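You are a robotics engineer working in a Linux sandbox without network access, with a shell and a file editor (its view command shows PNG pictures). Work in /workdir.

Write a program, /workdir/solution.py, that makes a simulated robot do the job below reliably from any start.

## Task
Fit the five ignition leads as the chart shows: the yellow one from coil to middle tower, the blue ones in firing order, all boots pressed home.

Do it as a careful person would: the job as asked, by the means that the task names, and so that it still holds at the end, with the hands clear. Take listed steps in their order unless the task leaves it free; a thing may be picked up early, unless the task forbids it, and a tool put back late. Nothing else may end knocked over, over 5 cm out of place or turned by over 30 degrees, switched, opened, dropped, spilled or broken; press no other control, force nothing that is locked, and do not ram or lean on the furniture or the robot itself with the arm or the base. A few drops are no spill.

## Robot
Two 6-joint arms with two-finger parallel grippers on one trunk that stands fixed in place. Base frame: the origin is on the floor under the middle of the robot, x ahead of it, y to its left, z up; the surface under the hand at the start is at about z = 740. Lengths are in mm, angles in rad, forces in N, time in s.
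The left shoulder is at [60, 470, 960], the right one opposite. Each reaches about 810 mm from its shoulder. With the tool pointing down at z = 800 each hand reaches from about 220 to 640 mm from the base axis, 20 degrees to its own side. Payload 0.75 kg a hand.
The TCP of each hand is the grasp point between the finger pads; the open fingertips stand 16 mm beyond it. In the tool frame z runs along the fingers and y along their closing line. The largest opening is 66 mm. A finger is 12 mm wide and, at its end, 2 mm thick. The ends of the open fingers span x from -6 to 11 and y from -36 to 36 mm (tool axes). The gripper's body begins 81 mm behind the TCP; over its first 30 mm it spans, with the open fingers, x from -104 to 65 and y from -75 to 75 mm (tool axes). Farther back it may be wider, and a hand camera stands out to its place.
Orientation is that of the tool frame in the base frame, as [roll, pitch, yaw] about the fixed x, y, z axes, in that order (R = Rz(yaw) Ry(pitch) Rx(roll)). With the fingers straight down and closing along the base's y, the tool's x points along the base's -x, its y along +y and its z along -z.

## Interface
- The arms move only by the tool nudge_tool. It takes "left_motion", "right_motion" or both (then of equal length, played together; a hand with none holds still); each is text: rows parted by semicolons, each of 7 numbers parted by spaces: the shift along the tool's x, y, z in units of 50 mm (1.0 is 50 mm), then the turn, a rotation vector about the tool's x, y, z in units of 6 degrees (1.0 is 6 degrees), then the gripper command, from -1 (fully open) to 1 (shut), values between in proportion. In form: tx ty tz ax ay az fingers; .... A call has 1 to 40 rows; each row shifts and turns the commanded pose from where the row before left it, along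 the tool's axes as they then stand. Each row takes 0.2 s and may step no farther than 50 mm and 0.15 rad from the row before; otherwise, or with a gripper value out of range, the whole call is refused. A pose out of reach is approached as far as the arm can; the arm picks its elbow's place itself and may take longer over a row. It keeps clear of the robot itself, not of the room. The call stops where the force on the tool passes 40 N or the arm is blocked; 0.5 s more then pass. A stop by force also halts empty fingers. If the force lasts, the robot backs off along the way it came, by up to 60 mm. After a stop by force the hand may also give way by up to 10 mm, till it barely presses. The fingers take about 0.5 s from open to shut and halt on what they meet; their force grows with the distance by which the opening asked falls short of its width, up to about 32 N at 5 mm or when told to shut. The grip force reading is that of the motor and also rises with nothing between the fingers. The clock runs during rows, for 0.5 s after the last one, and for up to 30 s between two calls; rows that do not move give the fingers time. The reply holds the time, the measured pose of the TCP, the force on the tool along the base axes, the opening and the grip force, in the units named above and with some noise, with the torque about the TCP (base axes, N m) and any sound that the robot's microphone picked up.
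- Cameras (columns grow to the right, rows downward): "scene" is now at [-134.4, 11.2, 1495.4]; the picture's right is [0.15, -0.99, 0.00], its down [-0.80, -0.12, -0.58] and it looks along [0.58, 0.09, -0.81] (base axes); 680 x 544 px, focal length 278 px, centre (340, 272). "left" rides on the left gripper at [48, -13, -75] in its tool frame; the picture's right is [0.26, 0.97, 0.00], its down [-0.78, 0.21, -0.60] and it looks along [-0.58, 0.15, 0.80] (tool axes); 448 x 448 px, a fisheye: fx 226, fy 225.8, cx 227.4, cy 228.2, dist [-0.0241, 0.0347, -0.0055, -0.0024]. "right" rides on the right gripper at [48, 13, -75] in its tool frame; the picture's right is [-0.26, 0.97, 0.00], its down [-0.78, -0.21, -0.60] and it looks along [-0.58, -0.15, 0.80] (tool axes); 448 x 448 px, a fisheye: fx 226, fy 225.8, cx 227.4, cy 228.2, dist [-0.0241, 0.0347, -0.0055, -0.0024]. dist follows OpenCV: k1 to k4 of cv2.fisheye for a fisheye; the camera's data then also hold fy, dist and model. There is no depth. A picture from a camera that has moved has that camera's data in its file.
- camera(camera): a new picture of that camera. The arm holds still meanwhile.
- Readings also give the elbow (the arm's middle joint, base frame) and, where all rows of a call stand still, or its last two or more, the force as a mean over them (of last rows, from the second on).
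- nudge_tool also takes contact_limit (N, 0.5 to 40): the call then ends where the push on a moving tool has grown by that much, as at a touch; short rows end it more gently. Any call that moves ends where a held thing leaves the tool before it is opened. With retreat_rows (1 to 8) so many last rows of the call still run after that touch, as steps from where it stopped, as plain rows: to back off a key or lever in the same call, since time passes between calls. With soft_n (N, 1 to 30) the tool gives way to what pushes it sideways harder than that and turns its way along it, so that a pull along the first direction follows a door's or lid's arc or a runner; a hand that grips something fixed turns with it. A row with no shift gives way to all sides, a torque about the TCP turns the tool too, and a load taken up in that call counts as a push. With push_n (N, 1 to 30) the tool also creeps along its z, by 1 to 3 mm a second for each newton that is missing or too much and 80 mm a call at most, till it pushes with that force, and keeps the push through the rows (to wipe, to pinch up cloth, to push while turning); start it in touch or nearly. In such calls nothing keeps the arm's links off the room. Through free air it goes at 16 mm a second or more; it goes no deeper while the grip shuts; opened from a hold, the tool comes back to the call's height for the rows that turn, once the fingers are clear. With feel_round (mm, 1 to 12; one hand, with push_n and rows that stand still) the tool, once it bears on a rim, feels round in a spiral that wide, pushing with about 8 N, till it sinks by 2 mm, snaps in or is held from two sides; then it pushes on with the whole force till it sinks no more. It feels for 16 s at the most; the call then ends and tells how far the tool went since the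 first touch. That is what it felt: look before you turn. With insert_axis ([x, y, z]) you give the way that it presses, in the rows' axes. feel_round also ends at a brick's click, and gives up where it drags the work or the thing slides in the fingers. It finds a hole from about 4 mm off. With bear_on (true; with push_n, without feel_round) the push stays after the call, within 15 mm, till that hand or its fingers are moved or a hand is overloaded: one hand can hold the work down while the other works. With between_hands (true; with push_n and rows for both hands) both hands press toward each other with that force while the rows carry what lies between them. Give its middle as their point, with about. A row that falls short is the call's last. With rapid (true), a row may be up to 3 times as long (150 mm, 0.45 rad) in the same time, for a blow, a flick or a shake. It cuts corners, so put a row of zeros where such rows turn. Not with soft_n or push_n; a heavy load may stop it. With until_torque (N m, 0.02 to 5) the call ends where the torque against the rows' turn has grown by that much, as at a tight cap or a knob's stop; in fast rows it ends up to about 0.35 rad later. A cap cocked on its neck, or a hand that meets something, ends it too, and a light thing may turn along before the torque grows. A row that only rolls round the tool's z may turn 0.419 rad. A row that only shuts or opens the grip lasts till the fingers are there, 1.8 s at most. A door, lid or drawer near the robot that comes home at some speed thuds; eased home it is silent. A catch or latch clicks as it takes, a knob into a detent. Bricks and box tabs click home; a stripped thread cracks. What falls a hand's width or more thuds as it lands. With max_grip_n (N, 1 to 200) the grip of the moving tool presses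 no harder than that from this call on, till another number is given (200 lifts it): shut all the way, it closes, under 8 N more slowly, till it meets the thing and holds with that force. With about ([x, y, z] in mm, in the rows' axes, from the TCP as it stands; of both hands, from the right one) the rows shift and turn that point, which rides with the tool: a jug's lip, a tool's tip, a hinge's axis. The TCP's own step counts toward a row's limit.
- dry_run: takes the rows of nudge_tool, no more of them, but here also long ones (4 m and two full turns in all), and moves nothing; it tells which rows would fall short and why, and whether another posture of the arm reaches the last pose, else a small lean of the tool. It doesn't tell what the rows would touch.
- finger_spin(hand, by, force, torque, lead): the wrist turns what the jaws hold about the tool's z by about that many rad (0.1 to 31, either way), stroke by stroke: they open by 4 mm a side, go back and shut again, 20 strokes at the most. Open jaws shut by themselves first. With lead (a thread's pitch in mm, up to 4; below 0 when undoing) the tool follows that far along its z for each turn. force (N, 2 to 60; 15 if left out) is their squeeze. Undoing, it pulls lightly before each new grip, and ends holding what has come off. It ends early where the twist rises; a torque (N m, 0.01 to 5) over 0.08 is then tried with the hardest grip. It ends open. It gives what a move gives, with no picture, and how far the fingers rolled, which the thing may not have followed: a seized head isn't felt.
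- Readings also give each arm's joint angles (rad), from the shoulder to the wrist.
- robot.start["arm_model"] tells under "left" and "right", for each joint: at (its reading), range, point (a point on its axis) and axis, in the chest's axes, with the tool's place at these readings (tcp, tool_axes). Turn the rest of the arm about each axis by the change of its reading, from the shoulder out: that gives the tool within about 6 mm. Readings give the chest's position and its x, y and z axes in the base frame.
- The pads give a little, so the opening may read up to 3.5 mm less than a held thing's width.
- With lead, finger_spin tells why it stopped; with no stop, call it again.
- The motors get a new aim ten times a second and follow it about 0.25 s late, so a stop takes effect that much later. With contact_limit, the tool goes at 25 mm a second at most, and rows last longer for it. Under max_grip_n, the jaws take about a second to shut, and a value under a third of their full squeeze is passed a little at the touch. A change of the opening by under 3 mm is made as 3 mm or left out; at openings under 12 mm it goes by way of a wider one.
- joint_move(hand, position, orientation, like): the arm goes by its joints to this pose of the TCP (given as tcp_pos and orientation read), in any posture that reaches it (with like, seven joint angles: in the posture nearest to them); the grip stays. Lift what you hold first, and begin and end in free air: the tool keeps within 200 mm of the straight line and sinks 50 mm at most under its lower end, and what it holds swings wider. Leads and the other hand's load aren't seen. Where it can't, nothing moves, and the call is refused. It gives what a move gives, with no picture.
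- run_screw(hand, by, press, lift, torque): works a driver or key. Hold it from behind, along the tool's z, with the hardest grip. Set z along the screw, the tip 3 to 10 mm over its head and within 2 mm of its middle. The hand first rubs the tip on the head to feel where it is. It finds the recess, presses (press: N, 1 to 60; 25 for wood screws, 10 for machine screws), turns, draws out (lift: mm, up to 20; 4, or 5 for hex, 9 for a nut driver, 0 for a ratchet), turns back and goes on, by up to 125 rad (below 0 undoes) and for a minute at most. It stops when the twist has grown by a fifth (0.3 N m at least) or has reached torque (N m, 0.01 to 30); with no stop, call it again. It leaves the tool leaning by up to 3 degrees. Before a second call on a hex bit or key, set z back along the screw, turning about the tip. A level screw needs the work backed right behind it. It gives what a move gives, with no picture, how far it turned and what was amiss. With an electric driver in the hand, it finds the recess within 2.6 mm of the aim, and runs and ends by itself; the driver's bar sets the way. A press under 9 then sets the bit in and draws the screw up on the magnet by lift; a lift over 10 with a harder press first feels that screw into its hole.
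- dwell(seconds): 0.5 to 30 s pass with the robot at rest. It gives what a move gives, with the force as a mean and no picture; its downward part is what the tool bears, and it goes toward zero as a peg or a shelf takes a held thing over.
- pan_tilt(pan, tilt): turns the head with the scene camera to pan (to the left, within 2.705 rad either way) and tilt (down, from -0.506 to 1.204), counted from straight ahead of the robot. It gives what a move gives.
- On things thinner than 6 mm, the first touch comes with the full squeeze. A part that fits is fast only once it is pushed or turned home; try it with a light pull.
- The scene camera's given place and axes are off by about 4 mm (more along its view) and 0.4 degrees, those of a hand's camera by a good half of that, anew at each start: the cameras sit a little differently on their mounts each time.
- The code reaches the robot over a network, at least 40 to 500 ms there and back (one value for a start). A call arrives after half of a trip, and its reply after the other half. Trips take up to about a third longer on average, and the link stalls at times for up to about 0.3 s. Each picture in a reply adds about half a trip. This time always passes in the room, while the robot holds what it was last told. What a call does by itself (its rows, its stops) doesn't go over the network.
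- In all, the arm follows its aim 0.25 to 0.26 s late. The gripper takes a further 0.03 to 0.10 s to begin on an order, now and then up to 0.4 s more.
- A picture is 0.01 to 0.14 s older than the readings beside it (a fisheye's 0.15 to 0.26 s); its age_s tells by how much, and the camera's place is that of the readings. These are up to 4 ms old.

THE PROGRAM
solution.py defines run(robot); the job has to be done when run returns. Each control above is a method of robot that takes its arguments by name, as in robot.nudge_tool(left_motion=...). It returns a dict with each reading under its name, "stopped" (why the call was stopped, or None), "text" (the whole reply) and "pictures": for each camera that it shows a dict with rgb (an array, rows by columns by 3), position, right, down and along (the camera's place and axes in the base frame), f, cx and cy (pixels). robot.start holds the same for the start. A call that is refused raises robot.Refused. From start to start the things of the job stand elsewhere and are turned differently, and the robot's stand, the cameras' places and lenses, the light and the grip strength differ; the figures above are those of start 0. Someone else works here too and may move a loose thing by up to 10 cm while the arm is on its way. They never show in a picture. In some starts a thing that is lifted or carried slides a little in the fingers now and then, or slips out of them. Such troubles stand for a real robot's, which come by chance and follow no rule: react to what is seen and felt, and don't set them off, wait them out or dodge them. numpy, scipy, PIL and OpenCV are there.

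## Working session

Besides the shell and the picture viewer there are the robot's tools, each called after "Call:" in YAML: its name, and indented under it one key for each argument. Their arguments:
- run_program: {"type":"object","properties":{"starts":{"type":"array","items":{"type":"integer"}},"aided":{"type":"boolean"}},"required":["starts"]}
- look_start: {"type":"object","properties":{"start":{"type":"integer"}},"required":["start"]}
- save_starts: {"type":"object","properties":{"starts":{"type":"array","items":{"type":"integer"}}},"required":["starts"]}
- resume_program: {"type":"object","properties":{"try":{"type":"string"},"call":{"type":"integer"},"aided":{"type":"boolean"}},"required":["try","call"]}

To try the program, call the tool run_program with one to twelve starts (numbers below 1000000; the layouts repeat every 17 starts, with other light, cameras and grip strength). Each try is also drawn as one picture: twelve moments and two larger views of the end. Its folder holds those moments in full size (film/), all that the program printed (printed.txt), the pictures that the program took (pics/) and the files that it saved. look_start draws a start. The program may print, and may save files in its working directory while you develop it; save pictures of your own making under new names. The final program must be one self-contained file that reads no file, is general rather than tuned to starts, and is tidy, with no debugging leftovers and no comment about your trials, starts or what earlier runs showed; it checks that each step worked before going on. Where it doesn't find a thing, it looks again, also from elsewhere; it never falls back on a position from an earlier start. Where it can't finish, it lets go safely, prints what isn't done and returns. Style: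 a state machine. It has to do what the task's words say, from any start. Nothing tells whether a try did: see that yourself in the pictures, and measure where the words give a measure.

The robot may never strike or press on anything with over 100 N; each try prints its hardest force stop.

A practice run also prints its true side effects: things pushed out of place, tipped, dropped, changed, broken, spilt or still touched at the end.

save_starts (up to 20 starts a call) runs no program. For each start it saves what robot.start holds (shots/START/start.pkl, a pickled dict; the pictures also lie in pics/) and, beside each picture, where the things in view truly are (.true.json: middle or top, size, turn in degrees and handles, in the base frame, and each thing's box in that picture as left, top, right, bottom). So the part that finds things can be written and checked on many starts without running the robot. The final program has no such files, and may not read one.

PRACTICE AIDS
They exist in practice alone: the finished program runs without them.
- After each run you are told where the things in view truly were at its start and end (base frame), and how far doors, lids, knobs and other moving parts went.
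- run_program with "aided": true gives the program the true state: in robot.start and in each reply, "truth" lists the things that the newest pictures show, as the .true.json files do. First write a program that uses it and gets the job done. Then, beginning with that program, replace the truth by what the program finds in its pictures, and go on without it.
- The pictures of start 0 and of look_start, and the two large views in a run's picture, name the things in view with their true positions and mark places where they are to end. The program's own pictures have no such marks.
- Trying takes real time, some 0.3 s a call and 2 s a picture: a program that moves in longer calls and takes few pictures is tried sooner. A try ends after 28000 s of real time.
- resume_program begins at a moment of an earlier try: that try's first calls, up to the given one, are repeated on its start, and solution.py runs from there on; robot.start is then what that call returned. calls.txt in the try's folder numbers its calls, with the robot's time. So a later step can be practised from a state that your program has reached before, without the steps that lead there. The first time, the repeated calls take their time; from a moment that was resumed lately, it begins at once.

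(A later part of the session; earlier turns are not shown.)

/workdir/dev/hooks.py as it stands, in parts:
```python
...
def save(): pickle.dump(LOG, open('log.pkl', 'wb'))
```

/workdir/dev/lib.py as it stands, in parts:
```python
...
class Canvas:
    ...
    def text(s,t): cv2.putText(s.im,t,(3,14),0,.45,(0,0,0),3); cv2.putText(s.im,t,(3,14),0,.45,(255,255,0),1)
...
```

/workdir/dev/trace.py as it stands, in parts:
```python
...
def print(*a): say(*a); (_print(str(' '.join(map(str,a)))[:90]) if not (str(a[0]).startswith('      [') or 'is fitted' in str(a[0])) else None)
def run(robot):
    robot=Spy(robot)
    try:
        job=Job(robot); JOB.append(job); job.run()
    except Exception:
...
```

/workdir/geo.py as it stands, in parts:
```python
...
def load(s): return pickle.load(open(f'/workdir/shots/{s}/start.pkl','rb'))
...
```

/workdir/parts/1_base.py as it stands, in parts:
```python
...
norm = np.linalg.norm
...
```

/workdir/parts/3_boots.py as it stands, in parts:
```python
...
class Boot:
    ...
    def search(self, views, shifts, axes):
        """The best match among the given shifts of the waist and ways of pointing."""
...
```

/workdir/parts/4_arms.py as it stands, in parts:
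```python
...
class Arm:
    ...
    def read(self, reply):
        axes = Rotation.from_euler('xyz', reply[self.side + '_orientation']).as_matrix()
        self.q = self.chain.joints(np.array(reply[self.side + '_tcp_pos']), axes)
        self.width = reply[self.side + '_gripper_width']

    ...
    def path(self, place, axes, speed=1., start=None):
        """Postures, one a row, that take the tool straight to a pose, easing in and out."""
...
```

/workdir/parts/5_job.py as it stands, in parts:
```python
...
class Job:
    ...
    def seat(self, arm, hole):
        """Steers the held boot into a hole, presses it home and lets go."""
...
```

View /workdir/runs/030_start108/film.png

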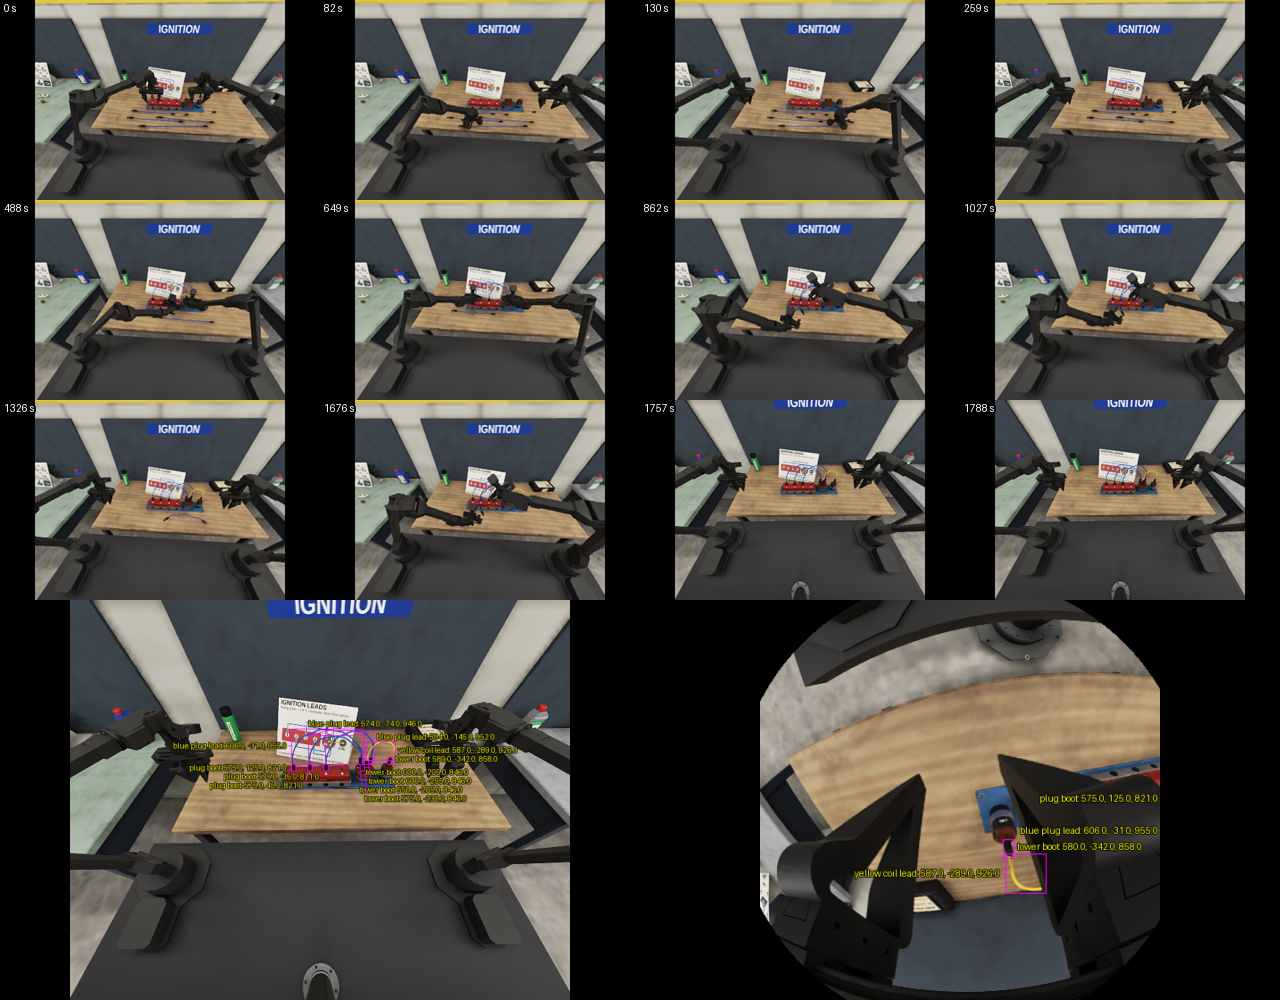

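```bash
cd /workdir
ls runs/030_start108 runs/030_start108/film; ls runs/030_start108/pics | wc -l; cut -c1-150 runs/030_start108/calls.txt | sed -n '400,470p'
```

```text
runs/030_start108:
calls.txt
film
film.png
pics
printed.txt
solution.py

runs/030_start108/film:
00_0s.png
01_82s.png
02_130s.png
03_259s.png
04_488s.png
05_649s.png
06_862s.png
07_1027s.png
08_1326s.png
09_1676s.png
10_1757s.png
11_1788s.png
312
400 781.7 s camera
401 784.0 s dwell
402 784.2 s camera
403 787.8 s nudge_tool
404 788.0 s camera
405 791.0 s nudge_tool
406 793.0 s nudge_tool
407 794.8 s nudge_tool
408 801.3 s nudge_tool
409 803.1 s nudge_tool
410 805.5 s nudge_tool
411 808.0 s nudge_tool
412 808.3 s camera
413 810.5 s dwell
414 810.8 s camera
415 813.1 s dwell
416 813.4 s camera
417 816.5 s nudge_tool
418 816.8 s camera
419 819.4 s nudge_tool
420 821.4 s nudge_tool
421 823.2 s nudge_tool
422 830.2 s nudge_tool
423 832.8 s nudge_tool
424 835.1 s nudge_tool
425 837.5 s nudge_tool
426 837.8 s camera
427 840.1 s dwell
428 840.4 s camera
429 843.4 s nudge_tool
430 843.6 s camera
431 845.6 s dwell
432 847.4 s nudge_tool
433 849.8 s nudge_tool
434 855.0 s nudge_tool
435 856.2 s nudge_tool
436 862.0 s nudge_tool
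437 862.2 s camera
438 864.5 s dwell
439 864.7 s camera
440 867.8 s nudge_tool
441 868.1 s camera
442 870.1 s dwell
443 871.8 s nudge_tool
444 874.2 s nudge_tool
445 879.4 s nudge_tool
446 880.3 s nudge_tool
447 886.1 s nudge_tool
448 886.4 s camera
449 888.7 s dwell
450 889.0 s camera
451 892.1 s nudge_tool
452 892.4 s camera
453 894.4 s dwell
454 896.2 s nudge_tool
455 898.6 s nudge_tool
456 903.8 s nudge_tool
457 904.8 s nudge_tool
458 913.6 s nudge_tool
459 915.6 s nudge_tool
460 917.4 s nudge_tool
461 919.8 s nudge_tool
462 924.5 s nudge_tool
463 924.9 s camera
464 931.9 s nudge_tool
465 932.1 s camera
466 934.3 s nudge_tool
467 934.6 s camera
468 936.5 s nudge_tool
469 937.8 s nudge_tool
470 939.2 s nudge_tool
```

```bash
cd /workdir && ls runs/030_start108/pics | grep png | tr '\n' ' ' | cut -c1-3000; echo; grep -n camera runs/030_start108/calls.txt | awk '{print NR":"$1}' | tr '\n' ' ' | sed 's/:[0-9]*:/:/g' | cut -c1-1500
```

```text
000_left.png 000_right.png 000_scene.png 002_scene.png 005_left.png 007_left.png 010_left.png 013_left.png 016_left.png 020_right.png 022_right.png 025_right.png 028_right.png 031_right.png 034_scene.png 037_left.png 039_left.png 060_scene.png 063_right.png 065_right.png 084_left.png 087_left.png 089_left.png 102_right.png 132_right.png 136_left.png 155_left.png 157_scene.png 159_left.png 161_left.png 179_right.png 181_right.png 183_right.png 191_right.png 213_right.png 217_left.png 234_left.png 236_scene.png 238_right.png 240_right.png 258_left.png 260_left.png 262_left.png 270_right.png 295_right.png 302_right.png 304_right.png 306_right.png 317_right.png 331_right.png 334_scene.png 336_right.png 338_right.png 353_left.png 355_left.png 357_left.png 369_right.png 401_right.png 404_left.png 421_left.png 423_scene.png 425_right.png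 427_right.png 447_left.png 449_left.png 451_left.png 459_right.png 461_right.png 463_right.png 466_right.png 474_left.png 476_left.png 478_left.png 486_left.png 488_left.png 490_left.png 497_left.png 499_left.png 501_left.png 513_scene.png 515_right.png 517_right.png 531_left.png 533_left.png 536_left.png 543_left.png 545_left.png 547_left.png 554_left.png 556_left.png 558_left.png 561_left.png 572_scene.png 574_right.png 576_right.png 590_left.png 592_left.png 594_left.png 602_left.png 604_left.png 606_left.png 613_left.png 615_left.png 617_left.png 629_scene.png 631_right.png 633_right.png 650_left.png 652_left.png 654_left.png 662_left.png 664_left.png 666_left.png 673_left.png 675_left.png 677_left.png 689_scene.png 691_right.png 693_right.png 708_left.png 710_left.png 712_left.png 720_left.png 722_left.png 724_left.png 731_left.png 733_left.png 735_left.png 746_scene.png 748_right.png 750_right.png 764_left.png 766_left.png 768_left.png 775_left.png 777_left.png 779_left.png 787_left.png 789_left.png 791_left.png 802_scene.png 804_right.png 806_right.png 825_left.png 827_left.png 829_left.png 836_left.png 838_left.png 840_left.png 848_left.png 850_left.png 852_left.png 874_scene.png 880_scene.png 886_scene.png 892_scene.png 

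1:2 2:4 3:6 4:8 5:10 6:12 7:15 8:17 9:19 10:21 11:23 12:26 13:28 14:30 15:46 16:48 17:50 18:65 19:67 20:69 21:80 22:107 23:110 24:127 25:129 26:131 27:133 28:148 29:150 30:152 31:159 32:180 33:183 34:199 35:201 36:203 37:205 38:221 39:223 40:225 41:232 42:256 43:262 44:264 45:266 46:276 47:290 48:292 49:294 50:296 51:310 52:312 53:314 54:325 55:356 56:359 57:375 58:377 59:379 60:381 61:400 62:402 63:404 64:412 65:414 66:416 67:418 68:426 69:428 70:430 71:437 72:439 73:441 74:448 75:450 76:452 77:463 78:465 79:467 80:481 81:483 82:485 83:492 84:494 85:496 86:503 87:505 88:507 89:509 90:520 91:522 92:524 93:538 94:540 95:542 96:549 97:551 98:553 99:560 100:562 101:564 102:575 103:577 104:579 105:596 106:598 107:600 108:607 109:609 110:611 111:618 112:620 113:622 114:633 115:635 116:637 117:652 118:654 119:656 120:663 121:665 122:667 123:674 124:676 125:678 126:689 127:691 128:693 129:707 130:709 131:711 132:718 133:720 134:722 135:729 136:731 137:733 138:744 139:746 140:748 141:767 142:769 143:771 144:778 145:780 146:782 147:789 148:791 149:793 150:815 151:821 152:827 153:833 
```

```bash
cd /workdir && cat > dev/mont.py <<'EOF'
import sys
from PIL import Image, ImageDraw
run=sys.argv[1]; names=sys.argv[2:]
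import glob
ims=[]
for n in names:
    f=sorted(glob.glob(f'{run}/pics/{int(n):03d}_*.png'))[0]
    im=Image.open(f).convert('RGB')
    if im.width>448: im=im.crop((116,40,564,488))
    ImageDraw.Draw(im).text((3,3),f.split('/')[-1],fill='yellow'); ims.append(im)
c=min(4,len(ims)); r=(len(ims)+c-1)//c
W=Image.new('RGB',(448*c,448*r))
for i,im in enumerate(ims): W.paste(im,(448*(i%c),448*(i//c)))
W.save('view/a.png')
EOF
python3 dev/mont.py runs/030_start108 423 427 449 451 459 463 466 474 476 478 486 490; for n in 449 451 463 466 476 478; do python3 -c "
import json,glob;d=json.load(open(glob.glob('runs/030_start108/pics/${n}_*.json')[0]));print($n,[round(x) for x in d['position']],[round(x,2) for x in d['along']])"; done
```

```text
449 [226, 97, 884] [0.96, -0.27, 0.05]
451 [304, 99, 860] [0.96, -0.27, 0.04]
463 [216, -93, 880] [0.96, 0.29, 0.01]
466 [263, -63, 878] [0.96, 0.29, 0.01]
476 [227, 98, 885] [0.96, -0.27, 0.05]
478 [269, 84, 884] [0.96, -0.27, 0.04]
```

View /workdir/view/a.png

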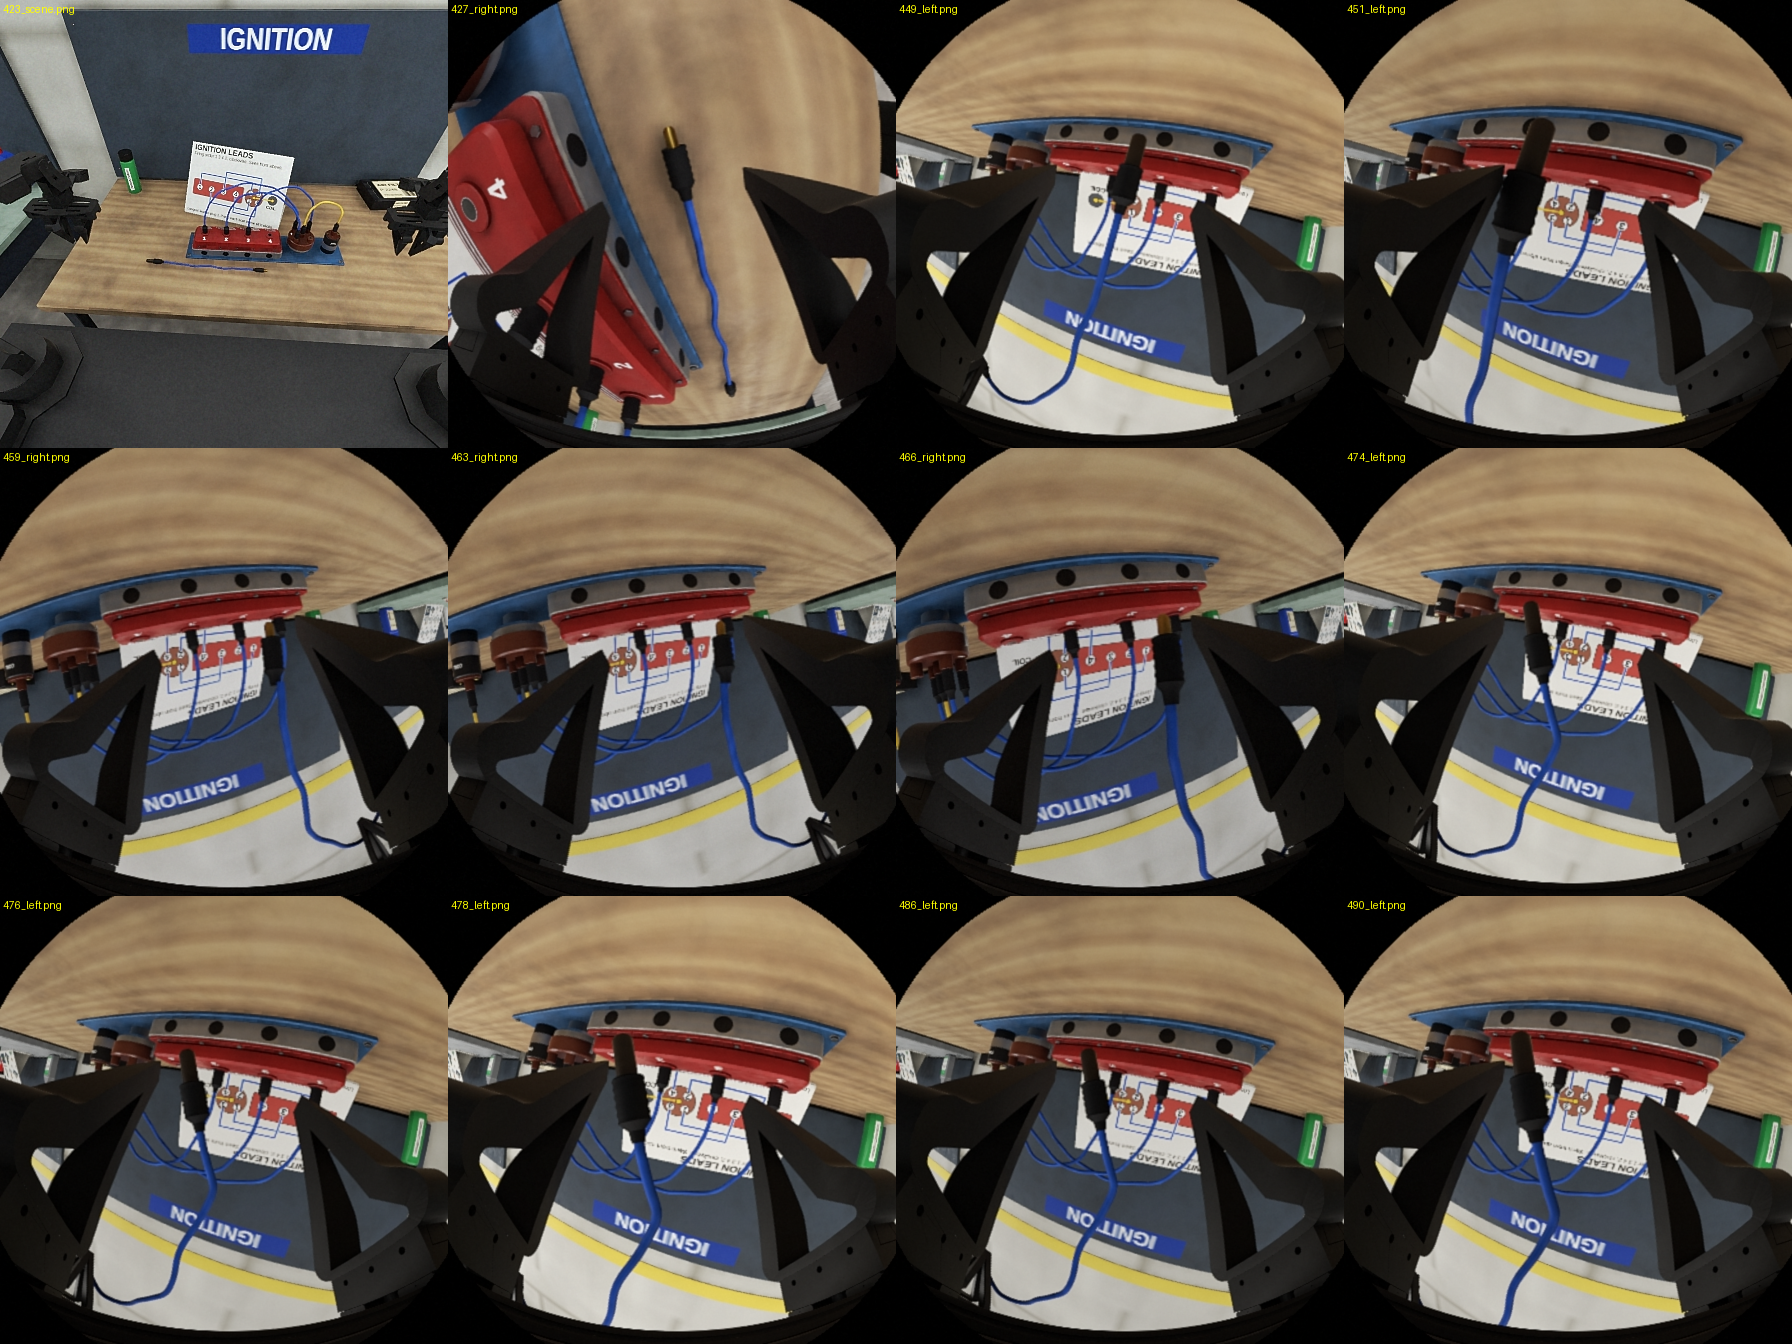

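```bash
cd /workdir && for s in 106 107; do ls runs/030_start$s/pics | grep png | sed 's/.png//' | tr '\n' ' ' | cut -c1-2000; echo; grep -v "nudge_tool$\|camera$\|dwell$" runs/030_start$s/calls.txt | cut -c1-200; done; python3 dev/mont.py runs/030_start108 802 806 827 829 838 840 848 850 852 874 880 886
```

```text
000_left 000_right 000_scene 002_scene 004_left 007_left 009_left 012_left 015_left 019_right 021_right 024_right 027_right 030_right 034_scene 037_right 039_right 060_left 062_left 064_left 073_right 095_right 099_left 124_left 126_scene 128_left 130_left 148_right 150_right 153_right 160_right 190_right 193_left 212_left 214_scene 216_right 218_right 235_left 237_left 239_left 247_right 265_right 272_right 274_right 276_right 289_right 304_right 306_scene 308_right 310_right 330_left 332_left 334_left 342_right 377_scene 379_right 381_right 396_left 398_left 400_left 407_right 428_right 431_left 448_left 450_scene 452_left 454_left 470_right 472_right 474_right 482_right 496_right 500_left 519_left 522_left 526_right 528_right 

000_left 000_right 000_scene 002_scene 004_left 007_left 009_left 012_left 015_left 019_right 021_right 024_right 027_right 030_right 034_scene 037_right 039_right 058_left 060_left 063_left 076_right 119_right 123_left 148_left 151_scene 153_right 155_right 173_left 175_left 177_left 184_right 205_right 220_right 223_left 249_left 251_scene 253_right 255_right 272_left 274_left 276_left 288_right 355_right 361_right 363_right 366_right 376_right 392_right 394_scene 396_right 398_right 418_left 420_left 422_left 433_right 453_right 456_left 496_left 498_scene 500_left 502_left 518_right 520_right 522_right 533_right 557_right 560_left 583_left 586_left 589_right 591_right 
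```

View /workdir/view/a.png

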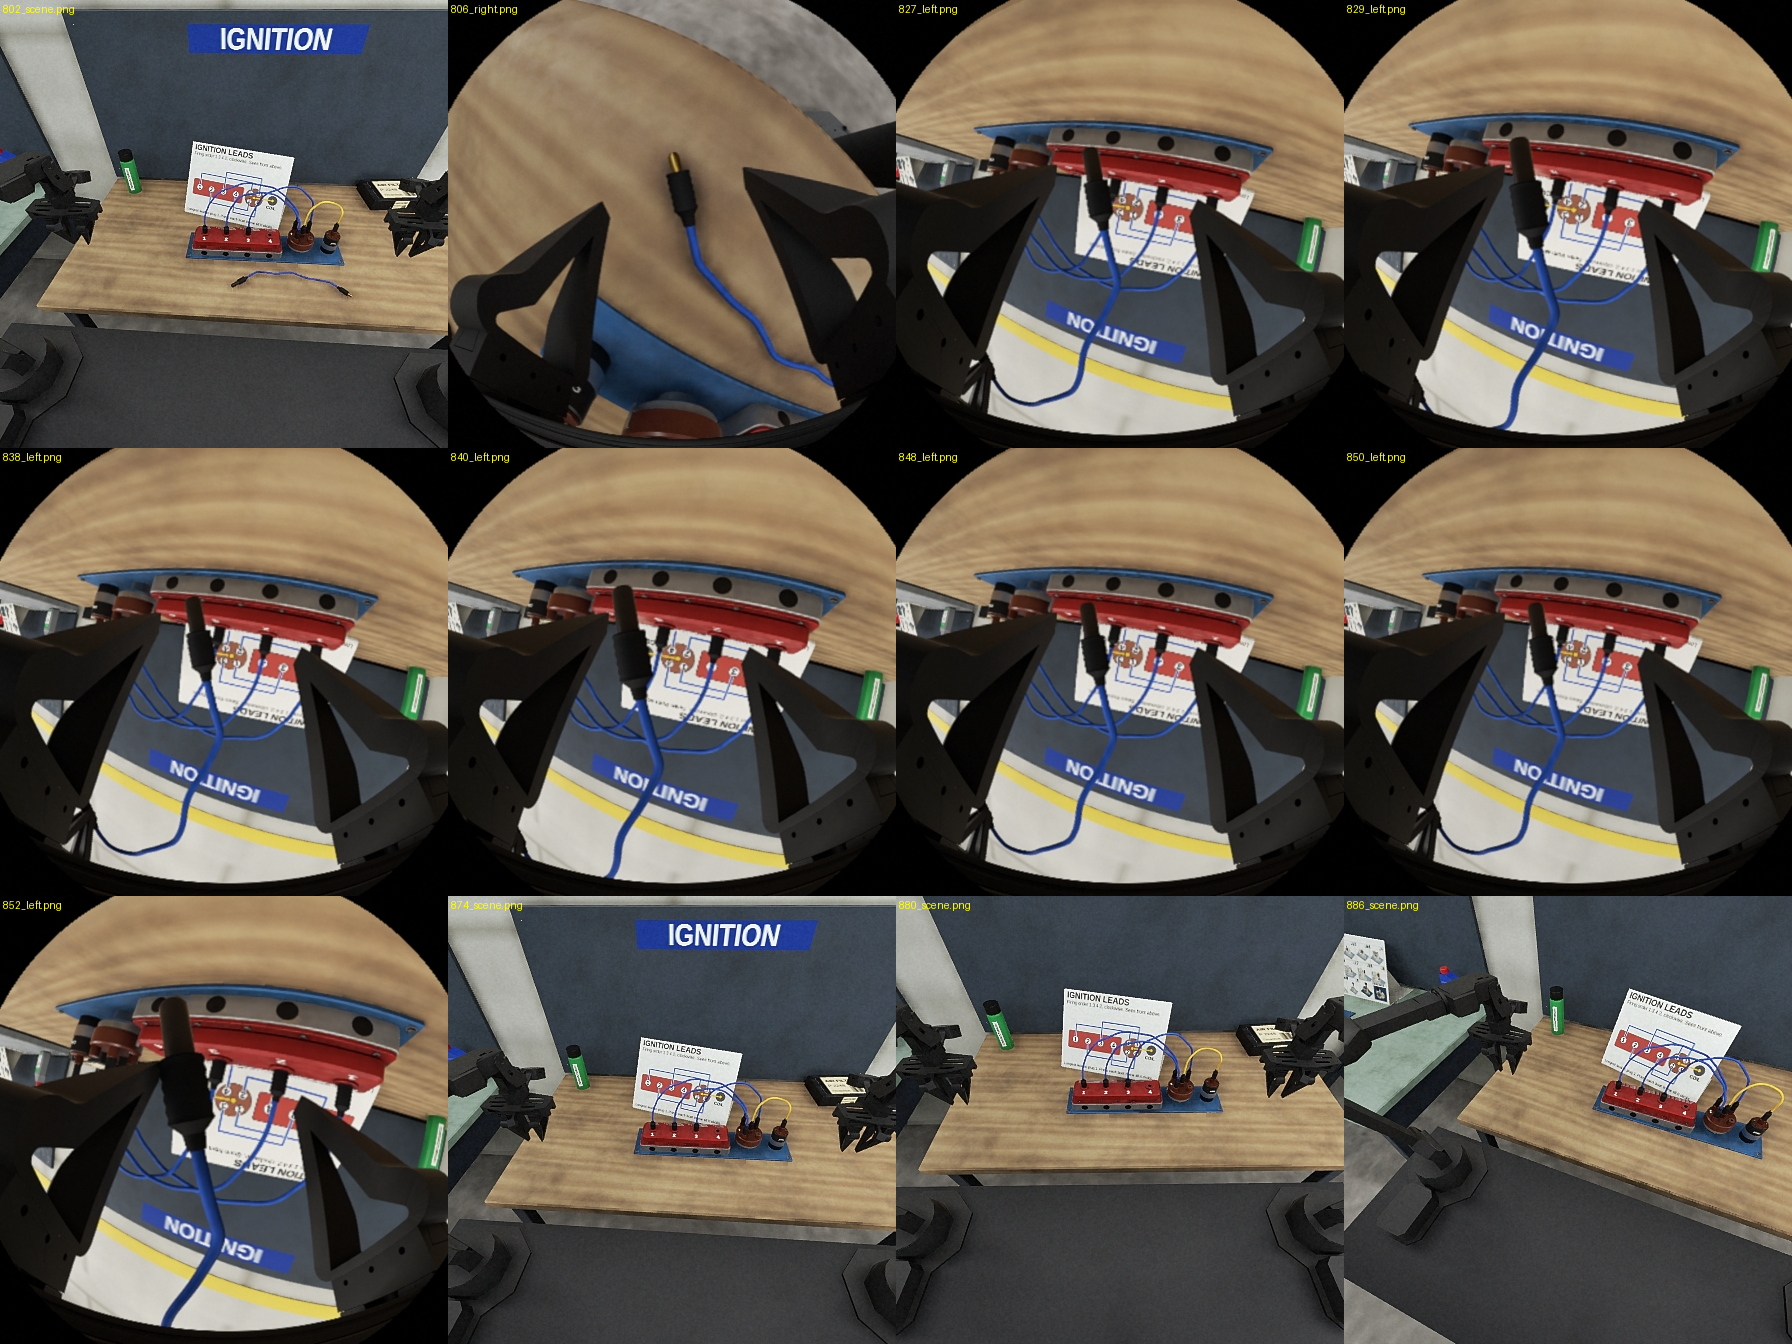

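```bash
cd /workdir && cat > dev/seq.py <<'EOF'
import sys,glob,os
run=sys.argv[1]; a,b=map(int,sys.argv[2:4])
pics=sorted(os.path.basename(f)[:-4] for f in glob.glob(run+'/pics/*.png') if not os.path.basename(f).startswith('000'))
k=0; last=0; on=False; out=[]
for l in open(run+'/calls.txt'):
    p=l.split()
    if not p[0].isdigit(): continue
    t=float(p[1]); s=f'{p[0]}:{t-last:.1f}'+('d' if p[3]=='dwell' else '')
    if p[3]=='camera':
        n=int(pics[k][:3]); s=f'[{p[0]}={pics[k]} t={t}]'; k+=1
        if n>=a: on=True
        if n>b: break
    if on: out.append(s)
    last=t
print(' '.join(out))
EOF
python3 dev/seq.py runs/030_start106 334 380; python3 dev/seq.py runs/030_start107 151 252;  python3 dev/seq.py runs/030_start107 276 365; python3 dev/seq.py runs/030_start108 850 875; python3 -c "
import json,glob
for n in (850,852):
    d=json.load(open(glob.glob('runs/030_start108/pics/%d_*.json'%n)[0]));print(n,[round(x) for x in d['position']],[round(x,2) for x in d['along']])"; python3 dev/mont.py runs/030_start106 334 342 377 407; cp view/a.png view/b.png;  python3 dev/mont.py runs/030_start107 184 205 220 288
```

```text
[294=334_left t=549.2] 295:2.0 296:1.9 297:1.1 298:1.6 299:4.9 300:2.3 [301=342_right t=563.2] 302:2.4 303:1.3 304:1.1 305:1.1 306:1.0 307:1.1 308:1.1 309:1.2 310:1.3 311:1.3 312:1.3 313:1.7 314:1.6d 315:2.7 316:2.0 317:1.3 318:1.7d 319:2.6 320:2.2 321:1.5 322:1.7d 323:2.1 324:5.5 325:1.7 326:2.3 327:4.7 328:0.8 329:8.7 330:3.1 331:1.7 332:2.2 333:4.7 [334=377_scene t=634.1] 335:6.1 [336=379_right t=640.4] 337:2.0
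[125=151_scene t=231.9] 126:7.0 [127=153_right t=239.1] 128:2.2 [129=155_right t=241.4] 130:2.1 131:1.3 132:1.1 133:1.3 134:1.3 135:1.3 136:1.3 137:1.3 138:1.8 139:2.5 140:3.7 141:8.7 142:1.3 143:5.5 [144=173_left t=276.1] 145:2.3d [146=175_left t=278.6] 147:3.3 [148=177_left t=282.1] 149:2.0 150:2.1 151:1.7 152:6.2 153:2.4 [154=184_right t=296.7] 155:2.5 156:1.3 157:1.3 158:1.3 159:1.3 160:1.4 161:1.4 162:1.4 163:1.3 164:1.7d 165:2.2 166:1.5 167:1.2 168:1.7d 169:2.1 170:2.4 171:2.3 172:2.3 [173=205_right t=327.5] 174:2.1 175:1.2 176:1.1 177:1.3 178:1.3 179:1.3 180:1.3 181:1.3 182:1.3 183:1.4 184:2.1 185:1.7 186:2.4 [187=220_right t=347.5] 188:5.0 189:2.5 [190=223_left t=355.3] 191:2.5 192:1.3 193:1.1 194:1.2 195:1.1 196:1.1 197:1.1 198:1.3 199:1.3 200:1.3 201:1.3 202:1.3 203:1.4 204:1.3 205:1.3 206:1.3 207:1.3 208:1.3 209:1.3 210:1.3 211:1.7 212:1.5 213:2.4 [214=249_left t=387.5] 215:4.6 [216=251_scene t=392.3] 217:7.2
[239=276_left t=444.7] 240:3.4 241:2.0 242:1.1 243:1.1 244:1.1 245:1.1 246:1.1 247:1.8 248:3.9 249:2.3 [250=288_right t=463.8] 251:3.0 252:1.3 253:1.1 254:1.2 255:1.1 256:1.3 257:1.3 258:1.3 259:1.3 260:1.4 261:1.1 262:1.1 263:1.2 264:1.1 265:1.1 266:1.2 267:1.3 268:1.3 269:1.3 270:1.3 271:1.3 272:1.2 273:1.1 274:1.1 275:1.3 276:1.3 277:1.3 278:1.2 279:1.2 280:1.1 281:1.4 282:1.4 283:1.3 284:1.4 285:1.3 286:1.2 287:1.1 288:1.1 289:1.2 290:1.1 291:1.1 292:1.3 293:1.3 294:1.3 295:1.3 296:1.3 297:1.1 298:1.2 299:1.2 300:1.2 301:1.1 302:1.1 303:1.3 304:1.4 305:1.3 306:1.3 307:1.3 308:1.3 309:1.3 310:1.3 311:2.6 312:2.1 313:2.4 [314=355_right t=547.0] 315:2.4 316:8.7 317:2.1 318:2.7 319:2.3 [320=361_right t=565.4] 321:2.4d [322=363_right t=568.0] 323:3.2
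[791=850_left t=1693.7] 792:3.7 [793=852_left t=1697.6] 794:4.5 795:2.0 796:1.8 797:2.6 798:1.7d 799:1.6 800:6.1 801:1.8d 802:1.5 803:1.9 804:1.7d 805:1.6 806:1.8 807:1.8d 808:1.6 809:1.5 810:3.2 811:1.8d 812:1.5 813:1.8 814:5.0 [815=874_scene t=1746.6] 816:4.3 817:1.7d 818:1.6 819:1.5 820:1.2
850 [222, 96, 883] [0.96, -0.27, 0.04]
852 [307, 70, 885] [0.96, -0.27, 0.04]
```

View /workdir/view/b.png

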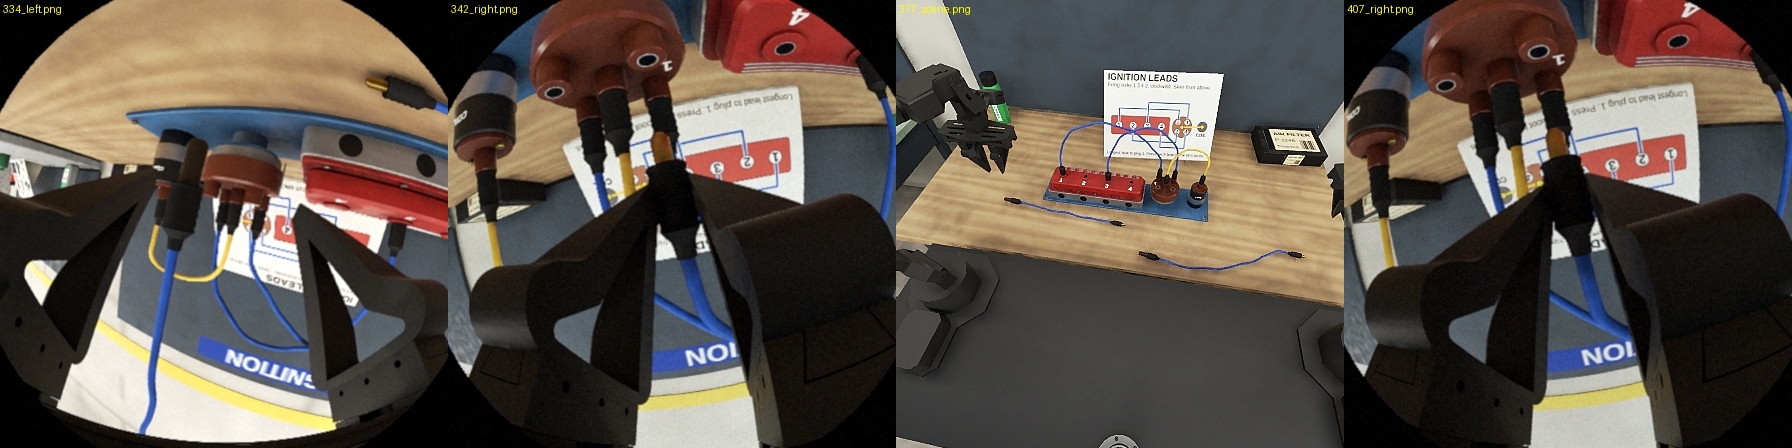

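View /workdir/view/a.png

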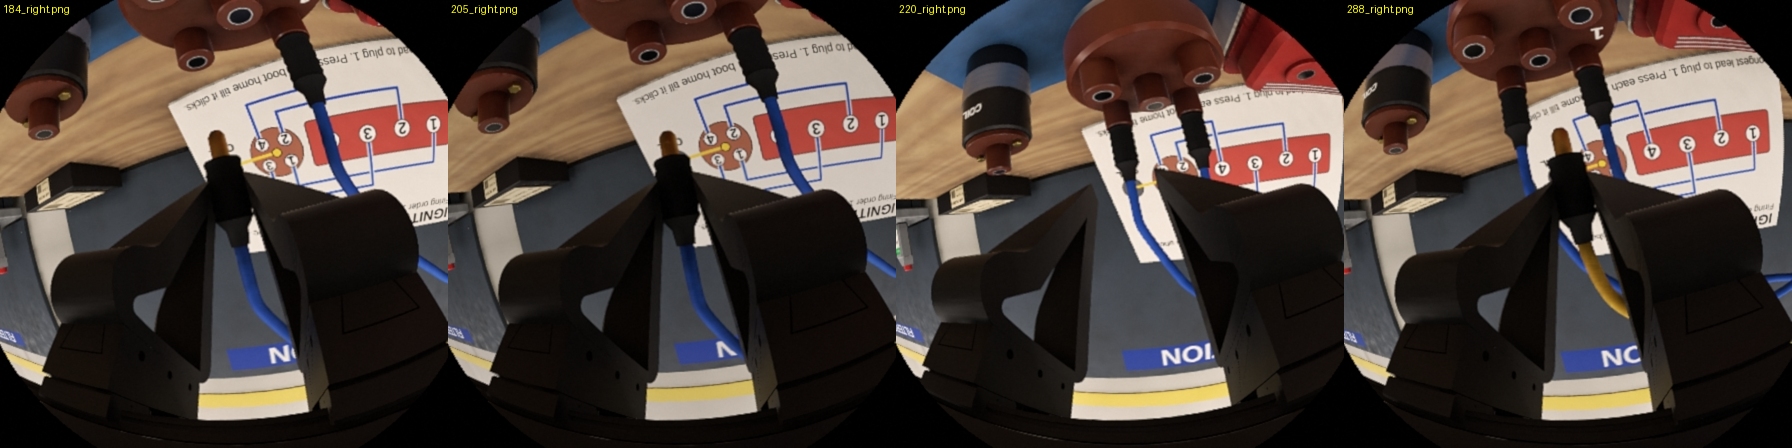

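```bash
cd /workdir && cp solution.py clean_030.py && cat > solution.py <<'EOF'
def run(robot):
    s = robot.start
    print([l for l in s.get('text', '').split('\n') if not l.startswith(('left_', 'chest', 'head'))])
    for c in ('right', 'left'):
        robot.camera(camera=c)
    r = robot.dwell(seconds=1)
    print({k: r[k] for k in r if k.startswith('right')})
EOF
grep -h "nudge miss" runs/02[89]_start*/trace.txt | python3 -c "
import sys,re,numpy as np
F=[]
for l in sys.stdin:
    m=re.search(r'F (\S+) \[([^\]]*)\]',l)
    f=np.array([float(x) for x in m[2].replace(',',' ').split()]); F.append((abs(float(m[1])),np.linalg.norm(f)))
F=np.array(F)
for v in sorted(set(F[:,0])):
    x=F[F[:,0]==v,1]; print(v,len(x),np.percentile(x,[50,90,99,100]).round(1))
"
```

```text
0.0 559 [10.3 19.6 29.3 36.8]
3.0 98 [13.4 18.4 24.5 30.4]
4.0 182 [10.9 14.9 22.9 25.2]
9.0 158 [16.1 20.9 26.3 30.3]
13.0 74 [20.3 22.7 24.2 24.4]
17.0 38 [24.2 26.5 27.4 27.6]
21.0 26 [28.2 31.  33.3 33.9]
24.0 4 [31.1 32.6 32.7 32.7]
27.0 2 [34.  34.1 34.2 34.2]
30.0 1 [36.1 36.1 36.1 36.1]
```

Call:
resume_program:
  try: "030_start107"
  call: 163
  aided: true

```text
start 107: the program ran to its end; ended at 312 s after 3 calls; force stops 1, the hardest at 40 N; side effects: ig lead3 a is still touched; ig lead3 b is still touched; picture: runs/031_start107/film.png
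truly, at the start (base frame, mm): blue plug lead middle [299.0, -135.0, 744.0]; plug boot middle [286.0, 145.0, 749.0], turned -176.0 degrees; tower boot middle [326.0, -408.0, 748.0], turned -171.0 degrees; blue plug lead middle [362.0, -21.0, 744.0]; plug boot middle [382.0, 219.0, 751.0], turned 176.0 degrees; tower boot middle [350.0, -255.0, 748.0], turned 178.0 degrees; blue plug lead middle [384.0, -124.0, 746.0]; plug boot middle [429.0, 111.0, 750.0], turned 153.0 degrees; tower boot middle [364.0, -357.0, 748.0], turned 176.0 degrees; blue plug lead middle [399.0, 185.0, 745.0]; plug boot middle [378.0, 380.0, 749.0], turned -174.0 degrees; tower boot middle [417.0, -3.0, 748.0], turned -174.0 degrees; yellow coil lead middle [412.0, -284.0, 745.0]; tower boot middle [395.0, -141.0, 748.0], turned -174.0 degrees; tower boot middle [432.0, -426.0, 748.0], turned -172.0 degrees
truly, at the end (base frame, mm): blue plug lead middle [555.0, 19.0, 955.0]; plug boot middle [525.0, 175.0, 821.0], turned -158.0 degrees; tower boot middle [550.0, -155.0, 846.0], turned 21.0 degrees; blue plug lead middle [361.0, -21.0, 744.0]; plug boot middle [382.0, 219.0, 751.0], turned 176.0 degrees; tower boot middle [351.0, -255.0, 748.0], turned 178.0 degrees; blue plug lead middle [523.0, -74.0, 976.0]; plug boot middle [483.0, 61.0, 887.0], turned -167.0 degrees; tower boot middle [549.0, -205.0, 850.0], turned 23.0 degrees; blue plug lead middle [399.0, 185.0, 745.0]; plug boot middle [378.0, 380.0, 749.0], turned -174.0 degrees; tower boot middle [417.0, -3.0, 748.0], turned -175.0 degrees; yellow coil lead middle [412.0, -284.0, 745.0]; tower boot middle [395.0, -141.0, 748.0], turned -174.0 degrees; tower boot middle [432.0, -426.0, 748.0], turned -172.0 degrees; wiring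 chart middle [780.0, -59.0, 873.0], turned -75.0 degrees
['t: 309.9', 'right_tcp_pos: [543.9, -212.8, 859.7]', 'right_orientation: [-3.116, 1.03, 3.133]', 'right_contact_force: [1.3, -1.4, -4.3]', 'right_wrist_torque: [-0.05, -0.49, -0.14]', 'right_gripper_width: 14.6', 'right_finger_force: 33.1', 'right_joint angles: [0.702, 0.55, 0.0, 1.854, -1.778, 0.632, 2.25]', 'right_elbow: [219.1, -335.9, 1185.1]', "right joints allow a turn about the tool's z of: [0.698, -5.236]", 'stops so far: 1, the hardest at 40 N', 'stopped in row 3 (right hand): the force on the tool passed its limit at 40 N (the readings are from after the stop); the commanded pose is now the measured one']
{'right_tcp_pos': [544.0, -212.7, 859.8], 'right_orientation': [-3.11, 1.03, 3.14], 'right_contact_force': [1.0, -1.9, -1.9], 'right_mean force': [0.7, -2.25, -2.42], 'right_wrist_torque': [0.1, -0.13, 0.12], 'right_gripper_width': 14.6, 'right_finger_force': 33.2, 'right_joint angles': [0.702, 0.55, 0.0, 1.854, -1.778, 0.632, 2.246], 'right_elbow': [219.1, -335.9, 1185.1]}
```

```bash
cd /workdir && python3 - <<'EOF'
import glob,re,numpy as np
for f in sorted(glob.glob('runs/02[89]_start*/trace.txt')):
    L=open(f).read().split('\n'); seat=''
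    for i,l in enumerate(L):
        if l.startswith('   seat') or l.startswith('=='): seat=l
        m=re.search(r'F (\S+) \[([^\]]*)\]',l)
        if m and 'nudge' in l:
            v=np.array([float(x) for x in m[2].replace(',',' ').split()])
            if np.linalg.norm(v)>26+abs(float(m[1]))*.4: print(f[5:16],seat.strip()[:28],'|',l.strip()[:130])
EOF
ls runs/031_start107/pics | tail -3; python3 - <<'EOF'
from PIL import Image
import glob
fs=sorted(glob.glob('/workdir/runs/031_start107/pics/*.png'))[-2:]
W=Image.new('RGB',(1792,896))
for i,f in enumerate(fs): W.paste(Image.open(f).resize((896,896),Image.LANCZOS),(896*i,0))
W.save('/workdir/view/a.png')
EOF
```

```text
028_start11 == pick ['lead 1'] call 26 t | nudge miss [0.83 0.47 0.26] F 0 [-10.2, -23.5, 6.0]
028_start11 == pick ['lead 3'] call 125  | nudge miss [1.06 0.   2.51] F 0 [-16.4, 23.2, 9.4]
028_start8/ == pick ['lead 3'] call 108  | nudge miss [1.75 2.6  1.29] F 0 [12.2, 22.4, -6.7]
028_start8/ == pick ['lead 4'] call 373  | nudge miss [ 0.07  1.26 -1.25] F 0 [-15.6, -20.3, 4.7]
028_start8/ == pick ['lead 4'] call 373  | nudge miss [0.28 1.49 1.05] F 0 [-18.8, -22.6, 5.7]
028_start8/ seat tower 4 0 | nudge miss [-1.67  1.42  5.11] F 3.0 [-20.4, -15.2, 16.7] [-1.15  1.16 -3.54]
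028_start8/ seat plug 4 -25 | nudge miss [-2.16  0.86 -6.94] F 0 [16.7, -24.5, -14.1] [-3.65  0.04 -3.67]
028_start8/ seat plug 4 -25 | nudge miss [-0.82  0.31 -1.17] F 0 [12.6, -20.1, -11.3] [-2.07  0.04  2.11]
029_start0/ seat tower 1 0 | nudge miss [ -0.8   -0.44 -15.86] F 0 [23.3, 22.7, -17.2] [ -1.05  -0.7  -11.4 ]
029_start0/ == pick ['lead 2'] call 277  | nudge miss [-0.06  0.28  0.24] F 0 [-16.2, 26.5, 5.7]
029_start0/ == pick ['lead 2'] call 277  | nudge miss [ 0.15 -0.14  0.87] F 0 [15.0, -23.9, 5.7]
029_start12 seat tower 1 15 | nudge miss [0.09 0.27 5.78] F 9.0 [-15.3, -15.7, 20.9] [ 0.5   0.38 -3.56]
029_start12 seat plug 4 0 | nudge miss [ -0.94   0.92 -18.33] F 0 [21.5, -21.6, -17.6] [ -1.97   0.68 -14.31]
197_right.png
198_left.json
198_left.png
```

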